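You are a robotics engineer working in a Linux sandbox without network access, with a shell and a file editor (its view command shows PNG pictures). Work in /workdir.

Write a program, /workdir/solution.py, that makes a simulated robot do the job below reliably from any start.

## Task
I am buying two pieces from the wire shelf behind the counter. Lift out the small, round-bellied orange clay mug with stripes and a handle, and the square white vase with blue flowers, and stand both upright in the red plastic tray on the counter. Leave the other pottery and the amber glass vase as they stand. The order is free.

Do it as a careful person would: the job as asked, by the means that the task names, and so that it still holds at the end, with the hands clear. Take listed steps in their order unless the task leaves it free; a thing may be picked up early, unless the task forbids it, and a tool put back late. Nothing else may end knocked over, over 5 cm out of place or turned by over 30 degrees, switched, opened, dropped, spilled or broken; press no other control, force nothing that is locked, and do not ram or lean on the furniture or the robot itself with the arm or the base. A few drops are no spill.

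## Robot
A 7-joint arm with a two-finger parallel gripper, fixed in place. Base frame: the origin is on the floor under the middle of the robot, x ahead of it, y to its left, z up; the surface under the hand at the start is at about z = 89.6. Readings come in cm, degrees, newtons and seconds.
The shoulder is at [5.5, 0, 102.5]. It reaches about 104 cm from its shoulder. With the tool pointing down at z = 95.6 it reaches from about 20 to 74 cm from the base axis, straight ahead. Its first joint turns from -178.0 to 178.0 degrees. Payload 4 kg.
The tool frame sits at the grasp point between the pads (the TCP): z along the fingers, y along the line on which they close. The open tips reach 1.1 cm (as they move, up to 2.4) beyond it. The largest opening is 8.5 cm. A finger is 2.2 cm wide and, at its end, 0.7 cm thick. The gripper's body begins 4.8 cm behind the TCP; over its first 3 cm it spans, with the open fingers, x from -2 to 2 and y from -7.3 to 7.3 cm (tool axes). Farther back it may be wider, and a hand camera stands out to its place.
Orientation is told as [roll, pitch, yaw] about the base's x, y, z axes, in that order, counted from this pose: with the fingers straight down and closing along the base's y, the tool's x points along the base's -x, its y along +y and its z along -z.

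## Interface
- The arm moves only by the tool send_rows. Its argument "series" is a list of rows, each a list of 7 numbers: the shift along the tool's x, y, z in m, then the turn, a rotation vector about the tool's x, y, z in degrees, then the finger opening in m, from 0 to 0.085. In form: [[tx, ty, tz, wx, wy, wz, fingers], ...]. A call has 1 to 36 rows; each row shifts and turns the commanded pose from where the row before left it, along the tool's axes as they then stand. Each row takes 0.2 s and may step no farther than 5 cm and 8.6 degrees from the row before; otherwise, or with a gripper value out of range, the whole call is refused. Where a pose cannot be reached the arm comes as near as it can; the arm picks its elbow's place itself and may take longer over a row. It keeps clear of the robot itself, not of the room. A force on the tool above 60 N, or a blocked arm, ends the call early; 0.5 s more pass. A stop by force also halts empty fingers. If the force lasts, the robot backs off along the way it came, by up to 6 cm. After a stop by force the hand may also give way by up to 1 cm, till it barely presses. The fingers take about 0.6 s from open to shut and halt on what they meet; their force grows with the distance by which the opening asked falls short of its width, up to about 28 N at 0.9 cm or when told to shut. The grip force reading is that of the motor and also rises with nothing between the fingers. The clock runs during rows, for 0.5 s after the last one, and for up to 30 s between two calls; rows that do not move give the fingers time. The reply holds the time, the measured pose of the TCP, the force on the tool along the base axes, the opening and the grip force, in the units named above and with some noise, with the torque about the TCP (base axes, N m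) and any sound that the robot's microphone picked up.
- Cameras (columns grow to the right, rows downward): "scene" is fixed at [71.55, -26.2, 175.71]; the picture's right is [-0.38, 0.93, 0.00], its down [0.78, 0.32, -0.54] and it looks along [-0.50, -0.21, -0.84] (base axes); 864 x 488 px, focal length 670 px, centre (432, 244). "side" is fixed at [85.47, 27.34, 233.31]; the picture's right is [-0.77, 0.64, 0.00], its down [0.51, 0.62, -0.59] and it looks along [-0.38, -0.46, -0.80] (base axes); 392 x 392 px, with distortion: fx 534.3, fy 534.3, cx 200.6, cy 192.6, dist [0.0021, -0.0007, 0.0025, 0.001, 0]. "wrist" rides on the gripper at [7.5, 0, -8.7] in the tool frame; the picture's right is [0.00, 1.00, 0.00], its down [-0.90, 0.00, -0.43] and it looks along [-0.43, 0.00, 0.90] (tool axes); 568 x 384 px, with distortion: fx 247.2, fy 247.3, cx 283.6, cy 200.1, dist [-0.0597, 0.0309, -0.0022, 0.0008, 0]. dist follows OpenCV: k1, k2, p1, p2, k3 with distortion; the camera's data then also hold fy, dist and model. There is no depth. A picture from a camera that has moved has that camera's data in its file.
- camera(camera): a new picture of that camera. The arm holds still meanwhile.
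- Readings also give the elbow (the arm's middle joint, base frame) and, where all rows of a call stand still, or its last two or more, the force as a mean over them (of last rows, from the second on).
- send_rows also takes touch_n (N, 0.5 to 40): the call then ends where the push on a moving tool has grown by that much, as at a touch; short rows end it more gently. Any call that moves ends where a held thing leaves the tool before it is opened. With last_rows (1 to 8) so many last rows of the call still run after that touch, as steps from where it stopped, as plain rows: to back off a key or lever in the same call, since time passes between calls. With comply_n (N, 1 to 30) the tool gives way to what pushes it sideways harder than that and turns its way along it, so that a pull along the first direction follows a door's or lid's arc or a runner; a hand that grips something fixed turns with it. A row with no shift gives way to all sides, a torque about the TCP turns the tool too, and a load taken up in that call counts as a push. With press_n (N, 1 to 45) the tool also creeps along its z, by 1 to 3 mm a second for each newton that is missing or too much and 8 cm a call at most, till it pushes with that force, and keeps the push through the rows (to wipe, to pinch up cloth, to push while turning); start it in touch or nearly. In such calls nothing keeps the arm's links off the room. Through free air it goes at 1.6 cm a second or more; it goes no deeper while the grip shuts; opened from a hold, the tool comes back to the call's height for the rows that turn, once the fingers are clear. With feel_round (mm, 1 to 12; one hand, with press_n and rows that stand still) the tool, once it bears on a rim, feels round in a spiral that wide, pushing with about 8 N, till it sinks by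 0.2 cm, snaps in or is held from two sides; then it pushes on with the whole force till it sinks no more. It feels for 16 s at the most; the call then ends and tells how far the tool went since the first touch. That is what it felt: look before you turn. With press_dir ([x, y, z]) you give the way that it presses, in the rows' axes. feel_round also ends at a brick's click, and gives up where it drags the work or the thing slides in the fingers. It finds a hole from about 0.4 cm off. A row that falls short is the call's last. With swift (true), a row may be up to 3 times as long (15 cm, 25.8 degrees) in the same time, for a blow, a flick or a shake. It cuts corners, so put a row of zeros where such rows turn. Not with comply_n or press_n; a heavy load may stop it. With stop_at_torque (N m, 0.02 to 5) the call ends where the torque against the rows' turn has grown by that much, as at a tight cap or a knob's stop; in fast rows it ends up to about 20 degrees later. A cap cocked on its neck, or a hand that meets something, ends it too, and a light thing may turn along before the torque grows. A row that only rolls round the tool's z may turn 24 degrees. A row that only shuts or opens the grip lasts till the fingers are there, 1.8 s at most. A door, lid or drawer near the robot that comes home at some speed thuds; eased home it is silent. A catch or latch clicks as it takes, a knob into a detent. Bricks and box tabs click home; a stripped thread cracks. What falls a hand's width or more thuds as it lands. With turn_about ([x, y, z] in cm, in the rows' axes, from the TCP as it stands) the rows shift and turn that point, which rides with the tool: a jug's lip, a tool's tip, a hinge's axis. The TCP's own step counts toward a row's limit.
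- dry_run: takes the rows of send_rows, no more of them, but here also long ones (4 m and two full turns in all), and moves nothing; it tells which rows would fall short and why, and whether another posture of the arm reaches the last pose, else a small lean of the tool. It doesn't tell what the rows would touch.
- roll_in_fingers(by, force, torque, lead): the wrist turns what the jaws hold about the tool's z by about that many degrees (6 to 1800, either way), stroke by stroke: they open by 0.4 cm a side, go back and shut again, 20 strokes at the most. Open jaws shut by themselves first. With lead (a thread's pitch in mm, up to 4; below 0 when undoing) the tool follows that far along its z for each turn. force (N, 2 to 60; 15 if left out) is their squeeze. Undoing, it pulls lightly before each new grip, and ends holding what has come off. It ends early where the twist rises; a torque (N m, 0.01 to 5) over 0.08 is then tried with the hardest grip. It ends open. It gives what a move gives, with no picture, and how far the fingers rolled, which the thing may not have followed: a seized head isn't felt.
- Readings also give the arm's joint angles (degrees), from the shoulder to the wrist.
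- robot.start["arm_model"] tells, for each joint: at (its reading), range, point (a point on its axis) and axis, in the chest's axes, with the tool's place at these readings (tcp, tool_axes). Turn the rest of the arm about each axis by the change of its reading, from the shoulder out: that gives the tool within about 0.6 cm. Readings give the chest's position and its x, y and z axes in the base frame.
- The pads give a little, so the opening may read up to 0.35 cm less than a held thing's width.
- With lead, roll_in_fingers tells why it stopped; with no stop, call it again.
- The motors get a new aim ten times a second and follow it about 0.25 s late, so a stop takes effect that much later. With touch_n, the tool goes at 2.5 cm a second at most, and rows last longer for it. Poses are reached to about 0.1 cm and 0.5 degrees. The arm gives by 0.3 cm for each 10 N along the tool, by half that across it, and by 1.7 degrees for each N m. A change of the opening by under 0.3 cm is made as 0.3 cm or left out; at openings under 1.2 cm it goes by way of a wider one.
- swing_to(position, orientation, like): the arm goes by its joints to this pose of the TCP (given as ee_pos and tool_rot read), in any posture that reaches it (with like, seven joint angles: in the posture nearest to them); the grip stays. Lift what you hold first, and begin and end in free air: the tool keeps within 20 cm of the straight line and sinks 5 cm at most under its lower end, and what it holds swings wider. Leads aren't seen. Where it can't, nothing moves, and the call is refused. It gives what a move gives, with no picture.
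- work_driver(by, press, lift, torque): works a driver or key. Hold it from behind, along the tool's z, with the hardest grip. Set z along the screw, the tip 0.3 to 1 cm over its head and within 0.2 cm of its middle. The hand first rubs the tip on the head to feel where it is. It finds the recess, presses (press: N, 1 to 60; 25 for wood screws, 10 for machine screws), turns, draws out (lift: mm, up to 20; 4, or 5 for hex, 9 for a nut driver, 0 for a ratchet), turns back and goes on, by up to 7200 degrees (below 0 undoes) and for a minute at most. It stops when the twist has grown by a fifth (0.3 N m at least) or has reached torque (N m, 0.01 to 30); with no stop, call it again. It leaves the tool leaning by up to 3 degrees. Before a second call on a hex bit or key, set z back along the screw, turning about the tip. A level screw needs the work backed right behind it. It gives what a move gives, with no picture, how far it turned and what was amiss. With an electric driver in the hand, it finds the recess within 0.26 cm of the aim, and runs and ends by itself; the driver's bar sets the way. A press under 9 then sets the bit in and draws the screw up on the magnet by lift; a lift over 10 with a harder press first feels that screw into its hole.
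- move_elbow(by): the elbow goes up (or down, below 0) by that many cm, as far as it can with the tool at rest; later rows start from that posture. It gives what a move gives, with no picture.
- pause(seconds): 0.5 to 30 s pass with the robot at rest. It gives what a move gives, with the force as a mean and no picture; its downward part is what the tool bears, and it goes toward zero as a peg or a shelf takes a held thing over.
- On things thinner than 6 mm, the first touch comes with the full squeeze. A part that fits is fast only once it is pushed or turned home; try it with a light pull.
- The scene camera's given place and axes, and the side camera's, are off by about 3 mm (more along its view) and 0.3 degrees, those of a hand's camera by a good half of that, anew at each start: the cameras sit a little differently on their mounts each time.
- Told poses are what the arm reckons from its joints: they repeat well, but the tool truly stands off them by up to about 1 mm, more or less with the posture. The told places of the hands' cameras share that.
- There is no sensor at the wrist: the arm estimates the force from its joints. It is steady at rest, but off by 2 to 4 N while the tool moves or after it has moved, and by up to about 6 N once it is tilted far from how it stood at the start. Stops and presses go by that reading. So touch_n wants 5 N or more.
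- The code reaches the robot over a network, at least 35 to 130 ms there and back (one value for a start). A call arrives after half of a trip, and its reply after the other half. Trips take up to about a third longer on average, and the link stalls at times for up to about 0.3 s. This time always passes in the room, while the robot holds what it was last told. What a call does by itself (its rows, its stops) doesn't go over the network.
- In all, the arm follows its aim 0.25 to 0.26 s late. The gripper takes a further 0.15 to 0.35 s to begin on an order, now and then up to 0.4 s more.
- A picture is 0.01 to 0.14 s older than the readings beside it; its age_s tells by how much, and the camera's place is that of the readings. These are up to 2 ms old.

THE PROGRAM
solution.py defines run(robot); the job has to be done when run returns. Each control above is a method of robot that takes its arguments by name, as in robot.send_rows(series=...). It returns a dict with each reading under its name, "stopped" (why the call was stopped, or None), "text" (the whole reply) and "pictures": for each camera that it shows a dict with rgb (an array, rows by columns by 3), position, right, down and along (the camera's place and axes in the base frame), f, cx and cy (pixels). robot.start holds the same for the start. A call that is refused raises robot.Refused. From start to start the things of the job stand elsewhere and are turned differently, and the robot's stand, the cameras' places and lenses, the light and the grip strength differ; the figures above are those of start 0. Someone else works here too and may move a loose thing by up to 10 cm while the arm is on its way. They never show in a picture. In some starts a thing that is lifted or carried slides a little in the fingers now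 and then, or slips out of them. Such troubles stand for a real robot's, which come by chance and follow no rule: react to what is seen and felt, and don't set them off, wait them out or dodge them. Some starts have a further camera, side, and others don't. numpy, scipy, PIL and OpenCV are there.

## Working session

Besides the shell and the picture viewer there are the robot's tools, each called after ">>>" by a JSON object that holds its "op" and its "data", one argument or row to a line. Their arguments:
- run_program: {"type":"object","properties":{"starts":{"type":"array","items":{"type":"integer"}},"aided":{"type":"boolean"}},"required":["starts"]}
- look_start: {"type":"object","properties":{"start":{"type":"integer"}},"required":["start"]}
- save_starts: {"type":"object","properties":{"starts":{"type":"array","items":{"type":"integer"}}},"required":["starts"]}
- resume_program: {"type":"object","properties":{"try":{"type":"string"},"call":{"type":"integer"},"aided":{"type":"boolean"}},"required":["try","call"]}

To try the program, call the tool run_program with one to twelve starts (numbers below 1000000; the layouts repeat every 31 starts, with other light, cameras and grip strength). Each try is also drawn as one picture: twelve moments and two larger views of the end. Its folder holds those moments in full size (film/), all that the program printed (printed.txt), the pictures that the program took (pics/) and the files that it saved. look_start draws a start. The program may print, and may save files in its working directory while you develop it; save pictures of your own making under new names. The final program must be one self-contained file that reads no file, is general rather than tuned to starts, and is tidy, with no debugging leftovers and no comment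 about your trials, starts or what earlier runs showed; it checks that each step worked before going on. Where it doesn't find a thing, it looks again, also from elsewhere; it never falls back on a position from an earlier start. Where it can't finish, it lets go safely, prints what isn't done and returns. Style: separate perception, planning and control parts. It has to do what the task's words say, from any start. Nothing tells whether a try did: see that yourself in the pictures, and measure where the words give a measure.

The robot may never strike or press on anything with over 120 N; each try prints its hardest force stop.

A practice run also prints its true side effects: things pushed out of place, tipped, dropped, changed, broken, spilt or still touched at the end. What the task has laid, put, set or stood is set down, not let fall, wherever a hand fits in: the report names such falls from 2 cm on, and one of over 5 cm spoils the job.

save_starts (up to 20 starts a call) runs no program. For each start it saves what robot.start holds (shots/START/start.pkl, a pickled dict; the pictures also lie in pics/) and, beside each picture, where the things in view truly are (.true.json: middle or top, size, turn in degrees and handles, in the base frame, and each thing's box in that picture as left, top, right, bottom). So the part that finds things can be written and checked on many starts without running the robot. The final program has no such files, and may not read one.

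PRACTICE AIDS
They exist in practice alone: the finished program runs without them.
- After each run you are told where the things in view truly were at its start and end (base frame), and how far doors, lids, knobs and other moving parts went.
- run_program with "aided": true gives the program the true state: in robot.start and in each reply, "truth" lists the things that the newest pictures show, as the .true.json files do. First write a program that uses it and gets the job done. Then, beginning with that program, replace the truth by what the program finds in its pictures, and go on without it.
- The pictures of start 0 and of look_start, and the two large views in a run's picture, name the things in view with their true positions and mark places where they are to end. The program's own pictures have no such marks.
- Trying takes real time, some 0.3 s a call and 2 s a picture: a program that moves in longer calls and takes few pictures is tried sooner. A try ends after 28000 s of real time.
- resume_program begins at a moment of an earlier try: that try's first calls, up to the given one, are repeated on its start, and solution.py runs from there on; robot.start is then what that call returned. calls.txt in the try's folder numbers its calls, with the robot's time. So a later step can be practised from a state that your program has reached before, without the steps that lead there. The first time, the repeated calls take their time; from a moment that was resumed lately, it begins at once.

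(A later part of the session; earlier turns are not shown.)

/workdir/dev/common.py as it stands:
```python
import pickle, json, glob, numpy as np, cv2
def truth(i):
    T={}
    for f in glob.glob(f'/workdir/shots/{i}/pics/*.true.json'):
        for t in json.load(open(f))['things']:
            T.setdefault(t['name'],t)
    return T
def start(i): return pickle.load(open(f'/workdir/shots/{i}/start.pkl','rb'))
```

```bash
cd /workdir; python3 -c "
import sys; sys.path.insert(0,'dev')
from common import *
for i in range(20):
    T=truth(i); print(i,[(k,v.get('centre'),v['size'],v['yaw']) for k,v in T.items() if k not in ('red tray','plastic serving tray','striped clay mug','square flowered vase')])
ims=[]
for i in range(20):
    im=start(i)['pictures']['side']['rgb'][...,::-1].copy(); cv2.putText(im,str(i),(10,30),0,1,(0,255,0),2); ims.append(im)
cv2.imwrite('dev/v/side.png',np.vstack([np.hstack(ims[k:k+5]) for k in range(0,20,5)]))
ims=[]
for i in range(12):
    im=start(i)['pictures']['wrist']['rgb'][...,::-1].copy(); cv2.putText(im,str(i),(10,30),0,1,(0,255,0),2); ims.append(im)
cv2.imwrite('dev/v/wrist.png',np.vstack([np.hstack(ims[k:k+3]) for k in range(0,12,3)]))
"
```

```text
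0 [('sugar bowl lid', [17.3, -71.9, 98.9], [9.1, 9.1, 3.0], 177.0), ('sugar bowl', [17.3, -71.9, 93.7], [9.2, 9.0, 8.4], 177.0), ('stacked side plate', [-24.8, -60.2, 91.8], [16.6, 16.6, 1.9], 177.0)]
1 [('amber glass vase', [8.5, 50.8, 99.0], [10.6, 10.6, 17.8], -40.0)]
2 [('amber glass vase', [11.5, 46.2, 99.8], [10.6, 10.6, 17.7], -41.0), ('tureen lid', [36.0, 70.5, 107.2], [17.0, 17.1, 5.6], 4.0)]
3 [('amber glass vase', [21.4, 47.6, 98.5], [10.4, 10.4, 17.3], -51.0)]
4 [('amber glass vase', [14.0, 51.7, 98.7], [10.4, 10.4, 17.4], -48.0), ('sugar bowl lid', [55.0, 47.7, 99.7], [9.5, 9.5, 3.2], -48.0), ('sugar bowl', [55.0, 47.7, 94.3], [9.7, 9.4, 8.8], -48.0)]
5 [('amber glass vase', [15.3, 46.0, 99.4], [10.5, 10.5, 17.5], -49.0)]
6 [('stacked side plate', [74.2, 7.1, 91.4], [16.6, 16.6, 1.9], -49.0), ('sugar bowl lid', [52.9, 45.2, 98.4], [9.0, 9.0, 3.0], -49.0), ('pottery vase', [84.1, 20.0, 97.2], [10.6, 10.6, 16.2], -49.0), ('sugar bowl', [52.9, 45.2, 93.3], [9.2, 8.9, 8.3], -49.0)]
7 [('sugar bowl lid', [56.5, 47.4, 99.2], [9.3, 9.3, 3.1], -50.0), ('sugar bowl', [56.5, 47.4, 93.9], [9.4, 9.2, 8.6], -50.0), ('amber glass vase', [15.6, 53.0, 98.6], [10.7, 10.7, 17.9], -50.0)]
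8 [('amber glass vase', [7.1, 49.1, 98.0], [10.5, 10.5, 17.6], -41.0), ('sugar bowl lid', [48.4, 50.0, 99.0], [9.5, 9.5, 3.2], -41.0), ('sugar bowl', [48.4, 50.0, 93.6], [9.7, 9.4, 8.8], -41.0), ('tureen lid', [31.7, 73.4, 107.9], [19.5, 19.7, 6.4], 4.0)]
9 [('amber glass vase', [11.0, 52.6, 99.7], [10.6, 10.6, 17.8], -40.0)]
10 [('amber glass vase', [6.3, 53.6, 98.6], [10.9, 10.9, 18.2], -41.0)]
11 [('amber glass vase', [12.6, 46.4, 98.6], [10.7, 10.7, 17.8], -43.0), ('sugar bowl lid', [53.8, 45.6, 99.0], [9.1, 9.1, 3.0], -43.0), ('sugar bowl', [53.8, 45.6, 93.8], [9.2, 9.0, 8.4], -43.0), ('tureen lid', [38.1, 69.6, 106.8], [17.9, 18.0, 5.8], 2.0)]
12 [('sugar bowl lid', [54.4, 53.1, 98.8], [9.3, 9.3, 3.1], -46.0), ('sugar bowl', [54.4, 53.1, 93.5], [9.4, 9.2, 8.6], -46.0), ('stacked dinner plate', [64.3, 34.6, 148.5], [23.7, 23.7, 2.4], -46.0)]
13 [('sugar bowl lid', [54.2, 43.5, 100.0], [9.3, 9.3, 3.1], -44.0), ('sugar bowl', [54.2, 43.5, 94.8], [9.4, 9.2, 8.5], -44.0), ('stacked dinner plate', [64.7, 25.4, 149.7], [22.6, 22.6, 2.3], -44.0), ('stacked side plate', [78.6, 7.4, 92.9], [18.0, 18.0, 2.1], -44.0)]
14 [('amber glass vase', [9.5, 48.9, 99.7], [11.1, 11.1, 18.5], -40.0)]
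15 [('amber glass vase', [7.0, 50.7, 98.3], [10.6, 10.6, 17.7], -43.0), ('sugar bowl lid', [48.3, 50.6, 98.9], [9.3, 9.3, 3.1], -43.0), ('sugar bowl', [48.3, 50.6, 93.7], [9.4, 9.2, 8.6], -43.0), ('tureen lid', [32.2, 74.4, 106.5], [17.9, 18.0, 5.8], 3.0), ('flowered tureen', [32.3, 74.3, 96.8], [22.6, 17.8, 14.8], 2.0), ('small apple canister lid', [22.8, 55.6, 74.9], [9.1, 9.1, 5.4], -43.0)]
16 [('stacked side plate', [74.9, 13.5, 91.7], [17.9, 17.9, 2.1], -43.0), ('sugar bowl lid', [50.2, 49.5, 99.2], [9.7, 9.7, 3.2], -43.0), ('sugar bowl', [50.2, 49.5, 93.7], [9.8, 9.5, 8.9], -43.0)]
17 []
18 [('stacked dinner plate', [59.9, 37.7, 148.3], [23.8, 23.8, 2.4], -40.0)]
19 [('amber glass vase', [48.1, 28.0, 99.0], [11.1, 11.1, 18.5], -84.0), ('sugar bowl lid', [78.8, 0.5, 99.5], [9.5, 9.5, 3.2], -84.0)]
```

View /workdir/dev/v/side.png

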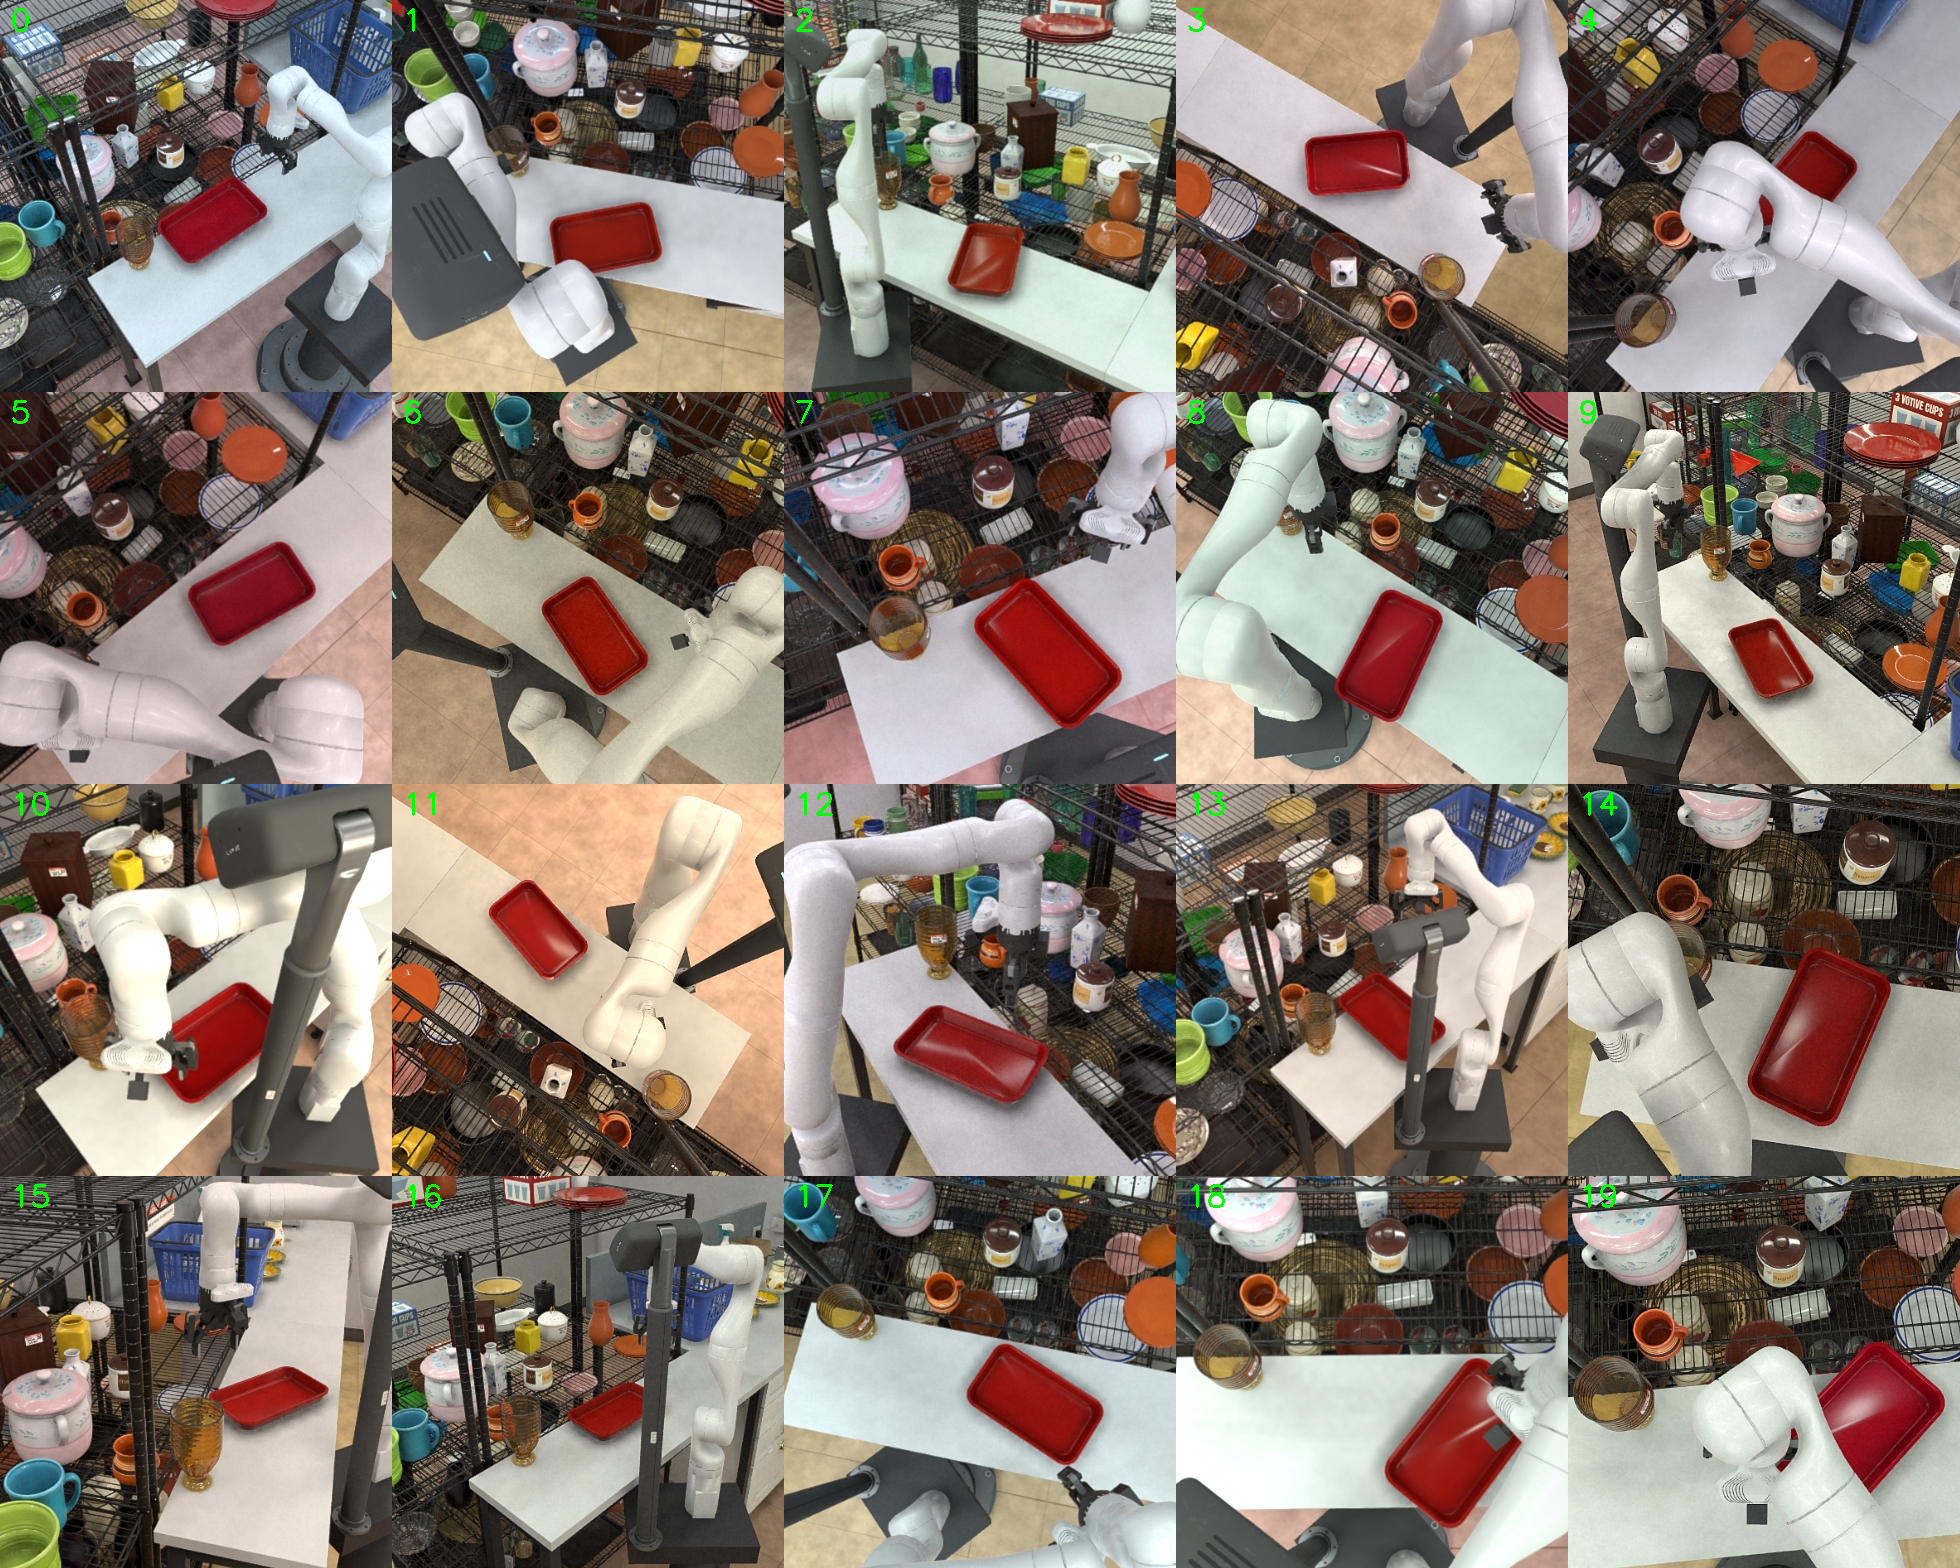

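View /workdir/dev/v/wrist.png

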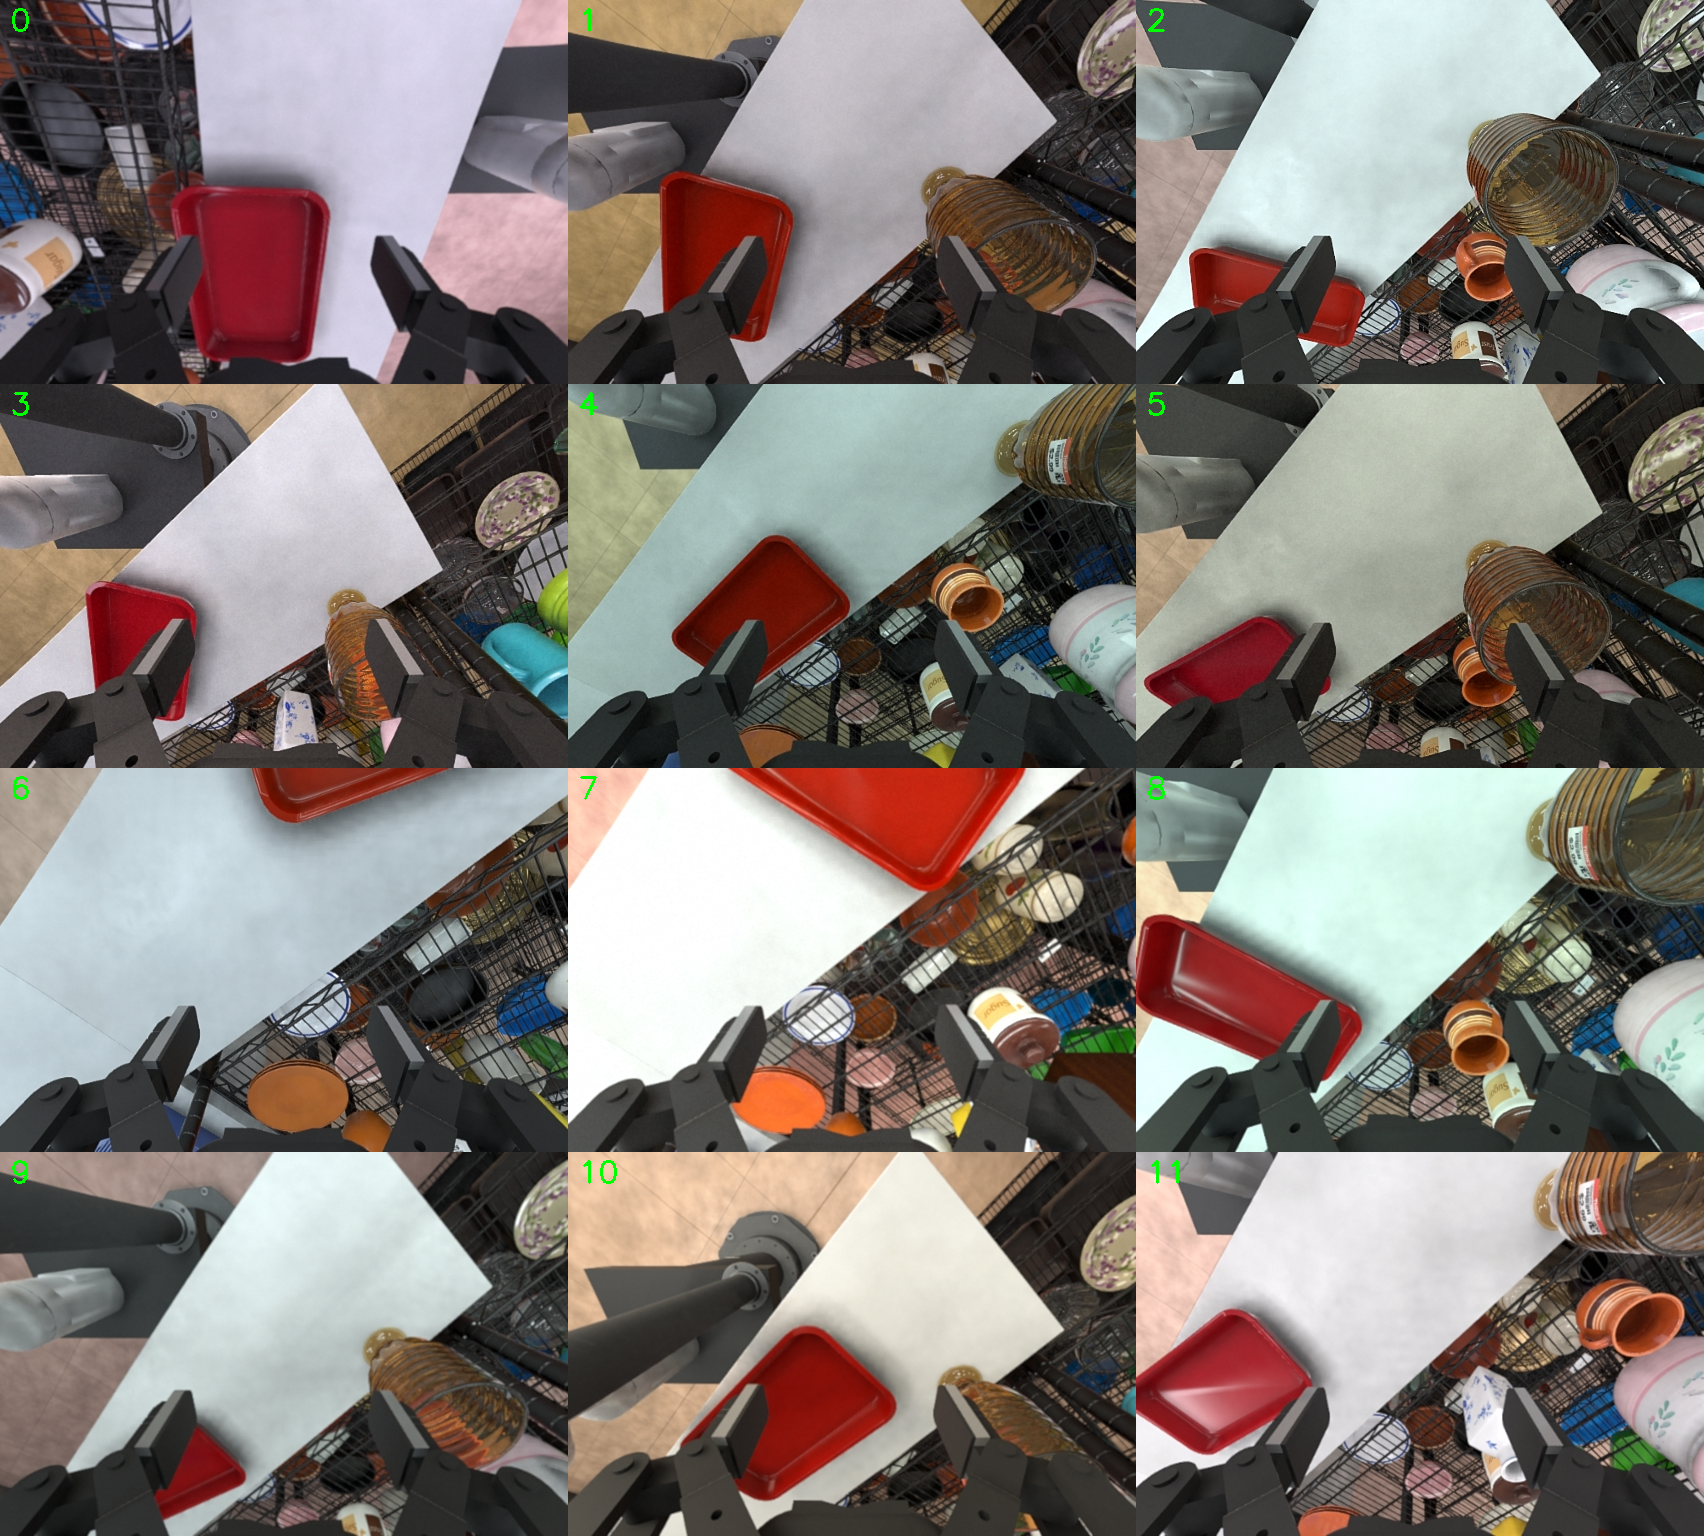

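```bash
cd /workdir; cat >> dev/common.py <<'E'
REF={'sugar bowl':(0,0),'sugar bowl lid':(0,0),'amber glass vase':(-30.4,-27.9),'stacked side plate':(42.7,-9.2),'stacked dinner plate':(20.15,-5.7)}
def room(T):
    for k,p in REF.items():
        if k in T:
            a=np.radians(T[k]['yaw']); R=np.array([[np.cos(a),np.sin(a)],[-np.sin(a),np.cos(a)]])
            return T[k]['yaw'],R,np.array(T[k]['centre'][:2])-R.T@np.array(p)
E
python3 -c "
import sys; sys.path.insert(0,'dev')
from common import *
for i in range(20):
    T=truth(i)
    if not room(T): print(i,T); continue
    yaw,R,o=room(T)
    f=lambda p:np.round(R@(np.array(p[:2])-o),1).tolist()
    m=T['striped clay mug'];v=T.get('square flowered vase');t=T['plastic serving tray']
    w=lambda y:int((y-yaw+180)%360-180)
    d=lambda p: round(float(np.hypot(p[0]-5.5,p[1])))
    print(i,'yaw',yaw,'z',m['foot_top_z'][0],'sh',f([5.5,0]),'tcp',f(start(i)['ee_pos']),'| mug',f(m['centre']),d(m['centre']),m['size'],w(m['yaw']),'| vase',f(v['centre']),d(v['centre']),v['size'],w(v['yaw'])%90,'| tray',f(t['centre']),d(t['centre']),t['size'],w(t['yaw'])%180)
"
```

```text
0 yaw 177.0 z 89.5 sh [15.5, -71.2] tcp [15.2, -33.7] | mug [-33.0, -14.9] 74 [10.4, 8.7, 8.4] 175 | vase [-12.4, 8.3] 84 [6.5, 6.5, 16.4] 16 | tray [-4.5, -30.2] 46 [31.7, 18.0, 3.7] 1
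1 yaw -40.0 z 90.2 sh [-0.0, -68.7] tcp [-26.5, -41.9] | mug [-23.9, -15.0] 59 [10.4, 8.7, 8.4] 167 | vase [-12.6, 8.2] 78 [6.7, 6.7, 16.8] 16 | tray [0.5, -45.2] 24 [29.3, 16.6, 3.4] 22Traceback (most recent call last):
  File "<string>", line 9, in <module>
    m=T['striped clay mug'];v=T.get('square flowered vase');t=T['plastic serving tray']
                                                              ~^^^^^^^^^^^^^^^^^^^^^^^^
KeyError: 'plastic serving tray'
```

>>> {"op": "look_start", "data": {
  "start": 19
}}

```text
time: 0.0
ee_pos: [37.43, 3.89, 114.6]
tool_rot: [0.0, 0.0, -0.1]
ft_force: [0.0, 0.0, 0.0]
moment: [0.0, 0.0, 0.0]
gripper_width: 8.53
grasp_force: 0.2
joint angles: [110.6, -23.9, 72.6, 89.4, 22.9, 97.5, 143.5]
elbow: [12.7, -15.11, 141.19]
chest position: [0.02, -0.0, 102.48]
chest axes: [[1.0, -0.0004, 0.0], [0.0004, 1.0, 0.0], [0.0, 0.0, 1.0]]
pictures: runs/002_start19/pics/000_scene.png, runs/002_start19/pics/000_wrist.png, runs/002_start19/pics/000_side.png
```

```bash
cd /workdir; cat > dev/table.py <<'E'
import sys; sys.path.insert(0,'dev')
from common import *
import os
for i in sorted(int(x) for x in os.listdir('shots')):
    T=truth(i)
    if not room(T): print(i,T); continue
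    yaw,R,o=room(T)
    f=lambda p:np.round(R@(np.array(p[:2])-o),1).tolist()
    m=T['striped clay mug'];v=T.get('square flowered vase');t=T['red tray']
    w=lambda y:int((y-yaw+180)%360-180)
    d=lambda p: round(float(np.hypot(p[0]-5.5,p[1])))
    print(i,'yaw',yaw,'z',m['foot_top_z'][0],'sh',f([5.5,0]),'tcp',f(start(i)['ee_pos']),'| mug',f(m['centre']),d(m['centre']),m['size'],w(m['yaw']),'| vase',f(v['centre']),d(v['centre']),v['size'],w(v['yaw'])%90,'| tray',f(t['top']),d(t['top']),t['size'],w(t['yaw'])%180)
    print('      ',start(i)['joint angles'], start(i)['elbow'])
E
python3 dev/table.py
```

```text
0 yaw 177.0 z 89.5 sh [15.5, -71.2] tcp [15.2, -33.7] | mug [-33.0, -14.9] 74 [10.4, 8.7, 8.4] 175 | vase [-12.4, 8.3] 84 [6.5, 6.5, 16.4] 16 | tray [-4.5, -30.2] 46 [29.4, 15.6] 1
       [-93.5, 8.5, 0.0, 87.1, 0.0, 84.4, -86.5] [5.09, -6.2, 144.1]
1 yaw -40.0 z 90.2 sh [-0.0, -68.7] tcp [-26.5, -41.9] | mug [-23.9, -15.0] 59 [10.4, 8.7, 8.4] 167 | vase [-12.6, 8.2] 78 [6.7, 6.7, 16.8] 16 | tray [0.5, -45.2] 24 [27.1, 14.4] 22
       [93.9, 8.6, -1.4, 80.9, 0.2, 90.5, 84.7] [6.12, 6.31, 144.1]
2 yaw -41.0 z 90.9 sh [-4.6, -66.7] tcp [-23.9, -35.9] | mug [-16.7, -16.7] 51 [10.4, 8.7, 8.4] -90 | vase [-4.3, 10.5] 77 [6.6, 6.6, 16.7] 11 | tray [15.1, -36.7] 36 [27.2, 14.5] 112
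       [84.4, 7.0, 3.2, 75.3, -0.3, 97.9, 98.6] [7.02, 5.09, 144.19]
3 yaw -51.0 z 89.9 sh [-3.4, -70.2] tcp [-30.6, -45.3] | mug [-27.3, -13.9] 61 [10.4, 8.7, 8.4] 0 | vase [-9.4, -15.5] 55 [6.5, 6.5, 16.4] 33 | tray [3.3, -42.7] 28 [26.3, 14.0] 36
       [87.8, 7.6, 0.9, 75.8, -0.1, 96.5, 93.2] [6.7, 5.59, 144.2]
4 yaw -48.0 z 89.9 sh [2.3, -68.7] tcp [-7.0, -35.6] | mug [-13.1, -15.9] 55 [10.4, 8.7, 8.4] 97 | vase [-12.5, 8.2] 78 [6.6, 6.6, 16.5] 16 | tray [15.6, -34.2] 37 [27.0, 14.4] 179
       [58.9, 4.1, 0.8, 77.0, -0.1, 98.9, 121.8] [7.99, 2.31, 144.39]
5 yaw -49.0 z 90.6 sh [-2.1, -65.5] tcp [-26.1, -38.0] | mug [-20.1, -15.3] 53 [10.4, 8.7, 8.4] 99 | vase [-3.0, 10.4] 76 [6.6, 6.6, 16.6] 74 | tray [14.5, -39.0] 31 [27.0, 14.4] 168
       [84.6, 6.8, 2.2, 79.9, -0.3, 93.2, 97.5] [6.99, 4.91, 144.3]
6 yaw -49.0 z 89.2 sh [3.0, -65.4] tcp [25.4, -32.6] | mug [-16.7, -14.6] 54 [10.4, 8.7, 8.4] -168 | vase [-12.5, 8.1] 75 [6.7, 6.7, 16.8] 16 | tray [3.7, -42.3] 23 [25.8, 13.7] 157
       [-41.7, 26.2, -75.7, 83.4, 25.3, 89.6, 147.4] [18.83, -12.8, 140.52]
7 yaw -50.0 z 89.6 sh [3.5, -69.5] tcp [7.8, -28.5] | mug [-26.3, -12.0] 65 [10.4, 8.7, 8.4] -9 | vase [9.7, 12.6] 82 [6.7, 6.7, 16.9] 86 | tray [-4.6, -40.3] 30 [27.1, 14.4] 109
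       [24.7, 13.8, -13.3, 71.1, 3.2, 95.5, 142.7] [15.22, 3.59, 143.4]
8 yaw -41.0 z 89.2 sh [0.4, -65.9] tcp [-12.9, -33.1] | mug [-5.3, -15.2] 51 [10.4, 8.7, 8.4] 95 | vase [-12.5, 8.1] 75 [6.6, 6.6, 16.7] 16 | tray [14.1, -42.9] 27 [27.6, 14.7] 98
       [71.3, 5.2, -0.3, 85.9, -0.1, 88.9, 108.3] [7.69, 3.4, 144.38]
9 yaw -40.0 z 90.8 sh [-0.8, -71.7] tcp [-26.7, -44.5] | mug [-26.1, -12.2] 65 [10.4, 8.7, 8.4] -9 | vase [-6.6, 10.3] 82 [6.7, 6.7, 16.9] 2 | tray [13.8, -39.8] 35 [26.3, 14.0] 164
       [95.9, 8.4, 2.2, 77.0, -0.4, 94.5, 86.3] [5.87, 6.2, 144.1]
10 yaw -41.0 z 89.5 sh [4.2, -68.9] tcp [-29.4, -49.1] | mug [-26.1, -12.3] 64 [10.4, 8.7, 8.4] -9 | vase [-12.3, 8.0] 79 [6.8, 6.8, 17.3] 16 | tray [-8.0, -44.4] 27 [29.7, 15.8] 175
       [73.8, 15.7, -48.0, 79.1, 11.6, 90.2, 59.2] [9.79, 10.3, 143.09]
11 yaw -43.0 z 89.6 sh [-4.2, -66.3] tcp [-10.6, -32.5] | mug [-26.3, -11.8] 59 [10.4, 8.7, 8.4] -9 | vase [-6.7, -14.3] 52 [6.7, 6.7, 16.9] 16 | tray [22.6, -45.6] 34 [26.4, 14.0] 165
       [57.9, 3.8, -0.2, 81.6, 0.0, 94.6, 122.0] [7.89, 2.08, 144.49]
12 yaw -46.0 z 89.3 sh [4.2, -72.1] tcp [11.3, -31.3] | mug [-26.1, -12.2] 67 [10.4, 8.7, 8.4] -9 | vase [-12.5, 8.1] 82 [6.8, 6.8, 17.2] 16 | tray [2.1, -36.5] 36 [28.7, 15.3] 30
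       [26.6, 13.6, -10.8, 72.3, 2.6, 94.2, 143.2] [15.0, 3.89, 143.39]
13 yaw -44.0 z 90.5 sh [-4.8, -65.1] tcp [11.2, -27.5] | mug [-26.2, -12.2] 57 [10.4, 8.7, 8.4] -9 | vase [-12.7, 8.1] 74 [7.0, 7.0, 17.7] 16 | tray [-8.6, -36.3] 29 [29.2, 15.6] 88
       [-11.1, 18.8, -51.8, 68.7, 14.9, 99.1, 143.2] [18.7, -3.3, 142.49]
14 yaw -40.0 z 90.5 sh [-2.0, -67.9] tcp [-25.4, -39.1] | mug [-33.1, -14.5] 62 [10.4, 8.7, 8.4] 2 | vase [-12.8, 8.2] 77 [6.9, 6.9, 17.5] 16 | tray [-4.4, -35.4] 33 [27.0, 14.4] 73
       [93.7, 8.2, 4.9, 73.2, -0.7, 98.7, 91.0] [6.21, 6.1, 144.1]
15 yaw -43.0 z 89.4 sh [3.2, -66.2] tcp [-12.3, -27.4] | mug [-32.3, -15.5] 62 [10.4, 8.7, 8.4] -90 | vase [-12.5, 8.0] 76 [6.7, 6.7, 16.8] 16 | tray [4.0, -37.9] 28 [26.4, 14.1] 140
       [74.5, 14.0, 7.3, 76.7, -1.9, 89.5, 112.6] [9.29, 9.7, 143.31]
16 yaw -43.0 z 89.2 sh [1.1, -66.7] tcp [19.7, -34.4] | mug [-27.8, -14.9] 59 [10.4, 8.7, 8.4] -82 | vase [-12.4, 8.2] 76 [6.7, 6.7, 17.0] 16 | tray [3.5, -32.7] 34 [26.9, 14.3] 177
       [-20.8, 11.8, -46.8, 87.6, 8.6, 84.2, 153.7] [13.41, -3.6, 143.82]
17 {'striped clay mug': {'name': 'striped clay mug', 'centre': [42.0, 41.5, 93.8], 'size': [10.4, 8.7, 8.4], 'yaw': -16.0, 'tilt': 0, 'foot_top_z': [89.6, 98.0]}, 'red tray': {'name': 'red tray', 'top': [43.2, 6.2, 90.0], 'size': [27.6, 14.7], 'yaw': 110.0}, 'square flowered vase': {'name': 'square flowered vase', 'centre': [70.7, 37.2, 97.9], 'size': [6.5, 6.5, 16.5], 'yaw': -19.0, 'tilt': 0, 'foot_top_z': [89.6, 106.1], 'box': [495, 291, 591, 386]}, 'plastic serving tray': {'name': 'plastic serving tray', 'centre': [43.2, 6.2, 91.4], 'size': [29.8, 16.9, 3.5], 'yaw': 110.0, 'tilt': 0, 'foot_top_z': [89.6, 93.1], 'box': [296, 103, 511, 260]}}
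18 yaw -40.0 z 89.0 sh [2.7, -69.5] tcp [18.2, -41.0] | mug [-26.3, -11.6] 65 [10.4, 8.7, 8.4] -9 | vase [-3.5, 10.6] 80 [6.7, 6.7, 16.9] 8 | tray [14.5, -42.3] 30 [29.0, 15.4] 50
       [20.5, 1.8, -1.1, 75.8, 0.0, 102.4, 158.4] [7.4, 0.01, 144.49]
19 yaw -84.0 z 89.7 sh [-7.2, -73.0] tcp [-7.7, -40.8] | mug [-24.3, -14.1] 61 [10.4, 8.7, 8.4] -1 | vase [10.5, 11.5] 86 [7.0, 7.0, 17.6] 29 | tray [10.5, -35.4] 41 [29.0, 15.4] 40
       [110.6, -23.9, 72.6, 89.4, 22.9, 97.5, 143.5] [12.7, -15.11, 141.19]
```

View /workdir/runs/002_start19/pics/000_scene.png

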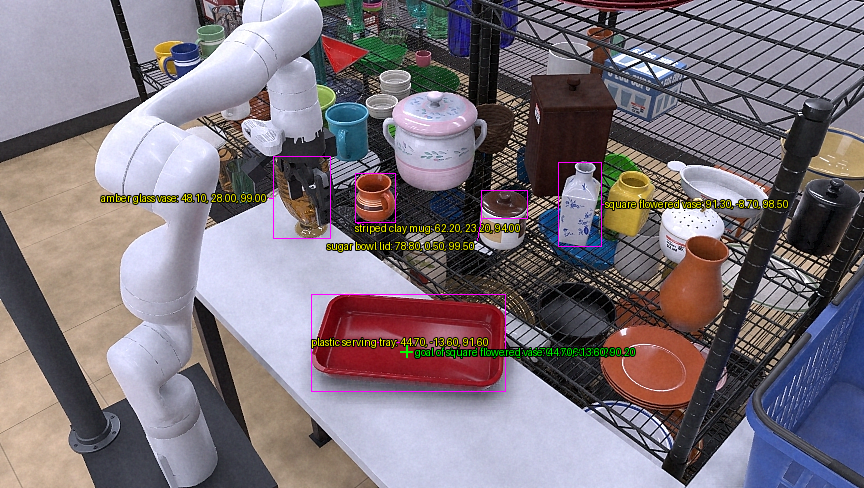

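```bash
cd /workdir; cat > dev/base.py <<'E'
import numpy as np, cv2, pickle
from scipy.spatial.transform import Rotation as Rot
DOWN = np.diag([-1.0, 1.0, -1.0])
def rot_of(rpy): return Rot.from_euler('xyz', rpy, degrees=True).as_matrix() @ DOWN
def rpy_of(R): return Rot.from_matrix(R @ DOWN).as_euler('xyz', degrees=True)
def tool_axes(heading, tilt, roll=0.0):
    h, t = np.radians([heading, tilt])
    z = np.array([np.cos(h)*np.sin(t), np.sin(h)*np.sin(t), -np.cos(t)])
    x = np.array([np.cos(h)*np.cos(t), np.sin(h)*np.cos(t), np.sin(t)])
    return np.column_stack([x, np.cross(z, x), z]) @ Rot.from_euler('z', roll, degrees=True).as_matrix()
class Arm:
    def __init__(s, start):
        m = start['arm_model']; A = np.array(start['chest axes']).T; o = np.array(start['chest position'])
        s.at = np.array(m['at']); s.range = np.array(m['range'])
        s.point = np.array(m['point']) @ A.T + o
        s.axis = np.array(m['axis']) @ A.T; s.axis /= np.linalg.norm(s.axis, axis=1)[:, None]
        s.tcp = A @ m['tcp'] + o; s.R = Rot.from_matrix(A @ np.array(m['tool_axes']).T).as_matrix()
    def fk(s, q):
        Rs = Rot.from_rotvec(s.axis * np.radians(q - s.at)[:, None]).as_matrix()
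        R = np.eye(3); t = np.zeros(3); P = []; Ax = []
        for Rj, p, a in zip(Rs, s.point, s.axis):
            P.append(R @ p + t); Ax.append(R @ a)
            t = t + R @ (p - Rj @ p); R = R @ Rj
        return R @ s.tcp + t, R @ s.R, np.array(P), np.array(Ax)
    def ik(s, p, R, q, n=60, lock3=False):
        q = np.array(q, float)
        for _ in range(n):
            p0, R0, P, Ax = s.fk(q)
            e = np.r_[p - p0, 30 * Rot.from_matrix(R @ R0.T).as_rotvec()]
            if np.linalg.norm(e) < 0.02: return q
            J = np.vstack([np.cross(Ax, p0 - P).T, 30 * Ax.T])
            if lock3: J[:,2]=0
            d = np.degrees(J.T @ np.linalg.solve(J @ J.T + 1.0 * np.eye(6), e))
            q = np.clip(q + d * min(1, 20 / np.abs(d).max()), s.range[:, 0], s.range[:, 1])
class Ctl:
    def __init__(s, robot):
        s.r = robot; s.last = robot.start; s.grip = 8.5; s.arm = Arm(robot.start); s.shots=[]
    p = property(lambda s: np.array(s.last['ee_pos']))
    R = property(lambda s: rot_of(s.last['tool_rot']))
    q = property(lambda s: np.array(s.last['joint angles']))
    def rows(s, poses, step=3.0, turn=7.0):
        p, R = s.p, s.R; out = []
        for p1, R1 in poses:
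            w = Rot.from_matrix(R.T @ R1).as_rotvec(degrees=True); d = p1 - p
            n = int(max(1, np.ceil(np.linalg.norm(d) / step), np.ceil(np.linalg.norm(w) / turn)))
            for _ in range(n):
                out.append([*(R.T @ d / n / 100), *(w / n), s.grip / 100]); R = R @ Rot.from_rotvec(w / n, degrees=True).as_matrix()
            p = p1
        return [[float(v) for v in r] for r in out]
    def log(s, tag):
        l = s.last; print(tag, 't', l['time'], l['ee_pos'], l['tool_rot'], 'F', l['ft_force'], 'M', l['moment'], 'w', l['gripper_width'], l['grasp_force'], 'q', l['joint angles'], l['stopped'])
    def move(s, poses, step=3.0, turn=7.0, **kw):
        rows = s.rows(poses, step, turn)
        for i in range(0, len(rows), 36):
            s.last = s.r.send_rows(series=rows[i:i + 36], **kw)
            if s.last['stopped']: break
        s.log('move err %.2f' % np.linalg.norm(s.p - poses[-1][0]))
    def fingers(s, w):
        s.grip = w; s.last = s.r.send_rows(series=[[0]*6+[w/100]]*3); s.log('grip')
    def swing(s, p, R, q):
        s.last = s.r.swing_to(position=[float(v) for v in p], orientation=[float(v) for v in rpy_of(R)], like=[float(v) for v in q]); s.log('swing')
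    def shot(s, cam='wrist'):
        rep = s.r.camera(camera=cam); s.shots.append((cam, rep['pictures'][cam], {k:v for k,v in s.last.items() if k!='pictures'}, rep.get('truth'))); return rep
REF={'sugar bowl':(0,0),'sugar bowl lid':(0,0),'amber glass vase':(-30.4,-27.9),'stacked side plate':(42.7,-9.2),'stacked dinner plate':(20.15,-5.7)}
def room(T):
    for k,p in REF.items():
        if k in T:
            a=np.radians(T[k]['yaw']); R=np.array([[np.cos(a),np.sin(a)],[-np.sin(a),np.cos(a)]])
            return T[k]['yaw'],R,np.array(T[k]['centre'][:2])-R.T@np.array(p)
E
cat > dev/explore1.py <<'E'
def run(robot):
    c = Ctl(robot)
    T = {t['name']: t for t in robot.start['truth']}
    print(T)
    yaw, Rr, o = room(T)
    W = lambda u, v, z: np.r_[Rr.T @ [u, v] + o, z]
    H = yaw + 90
    try:
        c.move([(np.r_[c.p[:2], 122], c.R)])
        print(c.last['text'], list(c.last), list(c.last.get('pictures', {})))
        p, R = W(0, -34, 120), tool_axes(H, 20)
        q = c.arm.ik(p, R, [H, 0, 0, 80, 0, 80, 0], lock3=True); print(q)
        c.swing(p, R, q); print(c.last['text'])
        rep = c.shot(); print(rep['text'], list(rep)); c.shot('scene')
        for (u, v, z, h, t) in [(0,-26,118,0,60),(-10,-26,118,10,60),(12,-24,118,10,60),(22,-22,118,30,60),(0,-18,112,0,85),(0,-18,118,0,110),(0,-18,118,25,110),(0,-18,118,-25,110),(0,-18,112,10,70),(-8,-6,110,10,75),(-10,0,106,10,90),(-8,-8,100,10,90),(-8,-14,103,10,80),(-14,-20,102,45,70),(-14,-20,97,50,80),(-17,-18,108,40,40),(0,-30,118,0,30)]:
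            c.move([(W(u, v, z), tool_axes(H + h, t))]); rep=c.shot(); c.shot('scene')
            print([t['name'] for t in rep['truth']])
    finally:
        pickle.dump(c.shots, open('shots.pkl', 'wb'))
E
cat dev/base.py dev/explore1.py > solution.py
python3 - <<'E'
import sys; sys.path.insert(0,'/workdir/dev')
from base import *
from common import start, truth
s=start(1); a=Arm(s); yaw,Rr,o=room(truth(1)); H=yaw+90
W = lambda u, v, z: np.r_[Rr.T @ [u, v] + o, z]
print(a.fk(a.at)[:2], s['ee_pos'])
q=a.ik(W(0,-34,120),tool_axes(H,20),[H,0,0,80,0,80,0],lock3=True); print(q)
for (u, v, z, h, t) in [(0,-26,118,0,60),(-10,-26,118,10,60),(12,-24,118,10,60),(22,-22,118,30,60),(0,-18,112,0,85),(0,-18,118,0,110),(0,-18,118,25,110),(0,-18,118,-25,110),(0,-18,112,10,70),(-8,-6,110,10,75),(-10,0,106,10,90),(-8,-8,100,10,90),(-8,-14,103,10,80),(-14,-20,102,45,70),(-14,-20,97,50,80),(-17,-18,108,40,40),(0,-30,118,0,30)]:
    q1=a.ik(W(u,v,z),tool_axes(H+h,t),q); print((u,v,z,h,t), q1 if q1 is None else (q1.round(), a.fk(q1)[2][[3,5]].round()))
    if q1 is not None:q=q1
E
```

```text
(array([  2.518744,  37.530756, 113.42    ]), array([[-9.99999275e-01, -1.19996924e-03, -1.00449923e-04],
       [-1.20002929e-03,  9.99999100e-01,  5.99924538e-04],
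       [ 9.97299412e-05,  6.00044646e-04, -9.99999815e-01]])) [2.5, 37.55, 113.42]
[50.45221326 -9.85132374  0.         90.42443894  0.15722958 79.42709051
 -0.4696535 ]
(0, -26, 118, 0, 60) (array([ 50., -20.,  -1., 126.,   0.,  14.,  -1.]), array([[ -3., -12., 142.],
       [ 16.,  12., 133.]]))
(-10, -26, 118, 10, 60) (array([ 51., -18., -12., 124.,  -0.,  14.,  -4.]), array([[ -2., -11., 142.],
       [ 12.,  16., 133.]]))
(12, -24, 118, 10, 60) (array([ 98., -29.,  59., 119.,  -6.,  22.,  36.]), array([[ 10., -20., 139.],
       [ 30.,   3., 133.]]))
(22, -22, 118, 30, 60) (array([124., -48.,  83.,  92.,   3.,  51.,  55.]), array([[ 24., -25., 131.],
       [ 48.,  -5., 133.]]))
(0, -18, 112, 0, 85) None
(0, -18, 118, 0, 110) None
(0, -18, 118, 25, 110) (array([154., -89.,  81., 141.,  17., -42.,  74.]), array([[ 44., -17., 104.],
       [ 31.,  11., 107.]]))
(0, -18, 118, -25, 110) None
(0, -18, 112, 10, 70) (array([142., -36.,  73., 136., -44., -31.,  69.]), array([[ 26., -14., 137.],
       [ 24.,  14., 123.]]))
(-8, -6, 110, 10, 75) None
(-10, 0, 106, 10, 90) None
(-8, -8, 100, 10, 90) None
(-8, -14, 103, 10, 80) None
(-14, -20, 102, 45, 70) (array([163., -61.,  92., 136., -18., -18.,  81.]), array([[ 41.,  -9., 124.],
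       [ 29.,  17., 113.]]))
(-14, -20, 97, 50, 80) (array([163., -85.,  98., 136.,  -2., -19.,  91.]), array([[ 46., -11., 107.],
       [ 31.,  16., 102.]]))
(-17, -18, 108, 40, 40) None
(0, -30, 118, 0, 30) (array([ 58., -12.,   5., 100.,   3.,  62.,  -3.]), array([[  2.,  -8., 144.],
       [ 21.,  18., 145.]]))
```

```bash
cd /workdir; python3 - <<'E'
import sys; sys.path.insert(0,'/workdir/dev')
from base import *
from common import start, truth
s=start(1); a=Arm(s); yaw,Rr,o=room(truth(1)); H=yaw+90
W = lambda u, v, z: np.r_[Rr.T @ [u, v] + o, z]
q=a.ik(W(0,-34,120),tool_axes(H,20),[H,0,0,80,0,80,0],lock3=True); print(q)
L=[(0,-26,118,0,60),(-12,-26,118,15,60),(14,-24,118,-5,55),(24,-22,118,0,55),(0,-14,116,0,80),(0,-10,122,0,115),(-16,-12,122,16,115),(20,-12,122,-20,115),(10,-6,114,-10,75),(-8,-6,110,7,75),(-10,0,107,8,90),(-10,-8,104,10,90),(-8,-14,105,10,75),(-15,-22,102,35,65),(-17,-19,106,30,35),(0,-30,118,0,30)]
for (u, v, z, h, t) in L:
    q1=a.ik(W(u,v,z),tool_axes(H+h,t),q); print((u,v,z,h,t), q1 if q1 is None else (q1.round(), a.fk(q1)[2][[3,5],2].round()))
    if q1 is not None:q=q1
import re
t=open('dev/explore1.py').read()
t=re.sub(r'for \(u, v, z, h, t\) in \[.*\]:', 'for (u, v, z, h, t) in '+repr(L)+':', t)
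open('dev/explore1.py','w').write(t)
E
cat dev/base.py dev/explore1.py > solution.py
```

```text
[50.45221326 -9.85132374  0.         90.42443894  0.15722958 79.42709051
 -0.4696535 ]
(0, -26, 118, 0, 60) (array([ 50., -20.,  -1., 126.,   0.,  14.,  -1.]), array([142., 133.]))
(-12, -26, 118, 15, 60) (array([ 61., -18.,  -5., 124.,  -2.,  13.,   1.]), array([143., 133.]))
(14, -24, 118, -5, 55) (array([ 72., -17.,  39., 117.,  -6.,  23.,  20.]), array([143., 136.]))
(24, -22, 118, 0, 55) (array([104., -22.,  82., 106., -15.,  31.,  46.]), array([142., 136.]))
(0, -14, 116, 0, 80) (array([154., -16.,  94., 135., -19., -41.,  28.]), array([143., 121.]))
(0, -10, 122, 0, 115) None
(-16, -12, 122, 16, 115) None
(20, -12, 122, -20, 115) (array([169., -45., 124., 132.,  10., -94.,  36.]), array([133., 109.]))
(10, -6, 114, -10, 75) (array([171., -24., 117., 120., -29., -35.,  43.]), array([141., 122.]))
(-8, -6, 110, 7, 75) None
(-10, 0, 107, 8, 90) None
(-10, -8, 104, 10, 90) None
(-8, -14, 105, 10, 75) None
(-15, -22, 102, 35, 65) (array([169., -35., 101., 142.,   2., -29.,  37.]), array([137., 115.]))
(-17, -19, 106, 30, 35) None
(0, -30, 118, 0, 30) (array([ 71., -13.,  15., 100.,   7.,  62.,  -7.]), array([144., 145.]))
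```

>>> {"op": "run_program", "data": {
  "starts": [1],
  "aided": true
}}

```text
start 1: the program ran to its end; ended at 37 s after 52 calls; force stops 0; side effects: none; picture: runs/003_start1/film.png
truly, at the start (base frame, cm): striped clay mug middle [21.8, 56.5, 94.4], turned 127.0 degrees; red tray top [21.0, 17.7, 90.6], turned 162.0 degrees; square flowered vase middle [45.3, 67.0, 98.6], turned -24.0 degrees; amber glass vase middle [8.5, 50.8, 99.0], turned -40.0 degrees; plastic serving tray middle [21.0, 17.7, 91.9], turned 162.0 degrees
truly, at the end (base frame, cm): striped clay mug middle [21.8, 56.5, 94.4], turned 127.0 degrees; red tray top [21.0, 17.7, 90.6], turned 162.0 degrees; square flowered vase middle [45.3, 67.0, 98.6], turned -24.0 degrees; plastic serving tray middle [21.0, 17.7, 91.9], turned 162.0 degrees; sugar bowl lid middle [49.7, 52.8, 99.6], turned -40.0 degrees; amber glass vase middle [8.5, 50.8, 99.0], turned -40.0 degrees; sugar bowl middle [49.7, 52.8, 94.4], turned -40.0 degrees; stacked dinner plate middle [61.5, 35.5, 149.4], turned -40.0 degrees; stacked dinner plate middle [61.5, 35.5, 150.1], turned -40.0 degrees
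 'sugar bowl', 'tureen lid', 'flowered tureen', 'wooden caddy lid', 'wooden caddy', 'square jar', 'amber glass vase', 'large apple canister lid', 'stacked dinner plate', 'small apple canister lid', 'woven basket', 'stacked dinner plate']
move err 11.09 t 27.0 [44.35, 49.17, 111.32] [-1.1, 74.9, -129.5] F [-1.5, 0.5, 1.4] M [-0.11, 0.14, -0.14] w 8.51 0.0 q [175.4, -45.9, 93.3, 124.1, -38.9, -54.9, 69.4] None
['striped clay mug', 'red tray', 'square flowered vase', 'sugar bowl lid', 'sugar bowl', 'tureen lid', 'flowered tureen', 'wooden caddy lid', 'wooden caddy', 'square jar', 'amber glass vase', 'large apple canister lid', 'stacked dinner plate', 'small apple canister lid', 'woven basket', 'plastic serving tray']
move err 9.87 t 27.9 [42.77, 48.7, 110.28] [-0.8, 75.0, -127.6] F [-2.0, 0.6, -0.2] M [0.01, -0.01, -0.25] w 8.51 0.0 q [175.4, -48.6, 91.2, 127.3, -37.6, -58.1, 70.1] None
['striped clay mug', 'red tray', 'square flowered vase', 'sugar bowl lid', 'sugar bowl', 'tureen lid', 'flowered tureen', 'wooden caddy lid', 'wooden caddy', 'amber glass vase', 'square jar', 'large apple canister lid', 'small apple canister lid', 'plastic serving tray', 'woven basket']
move err 0.04 t 29.9 [24.13, 45.43, 102.01] [-0.6, 65.0, -95.7] F [-0.5, 0.1, -2.2] M [0.47, -0.12, 0.01] w 8.51 0.1 q [168.8, -52.5, 85.6, 142.4, -35.1, -36.8, 78.4] None
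['striped clay mug', 'red tray', 'square flowered vase', 'amber glass vase', 'sugar bowl lid', 'sugar bowl', 'plastic serving tray', 'small apple canister lid', 'tureen lid', 'flowered tureen', 'large apple canister lid', 'small apple canister', 'bud vase', 'large mug', 'glazed bowl', 'large apple canister']
move err 0.82 t 34.6 [24.42, 48.44, 105.41] [0.0, 39.7, -99.0] F [-2.3, 0.6, -0.6] M [0.06, -0.3, -0.02] w 8.51 0.1 q [175.5, -22.9, 95.7, 113.2, 37.1, 27.7, -17.6] None
['striped clay mug', 'red tray', 'square flowered vase', 'amber glass vase', 'sugar bowl lid', 'tureen lid', 'sugar bowl', 'flowered tureen', 'small apple canister lid', 'large apple canister lid', 'plastic serving tray', 'large mug', 'bud vase', 'small apple canister', 'large apple canister', 'glazed bowl']
move err 0.09 t 36.9 [30.38, 29.59, 117.96] [-0.3, 30.2, -130.4] F [-0.9, 1.2, 0.3] M [-0.18, -0.01, -0.2] w 8.51 0.1 q [124.9, -24.1, 44.6, 101.1, 32.7, 70.5, -33.3] None
['striped clay mug', 'red tray', 'square flowered vase', 'plastic serving tray', 'sugar bowl lid', 'amber glass vase', 'sugar bowl', 'stacked dinner plate', 'stacked dinner plate']
```

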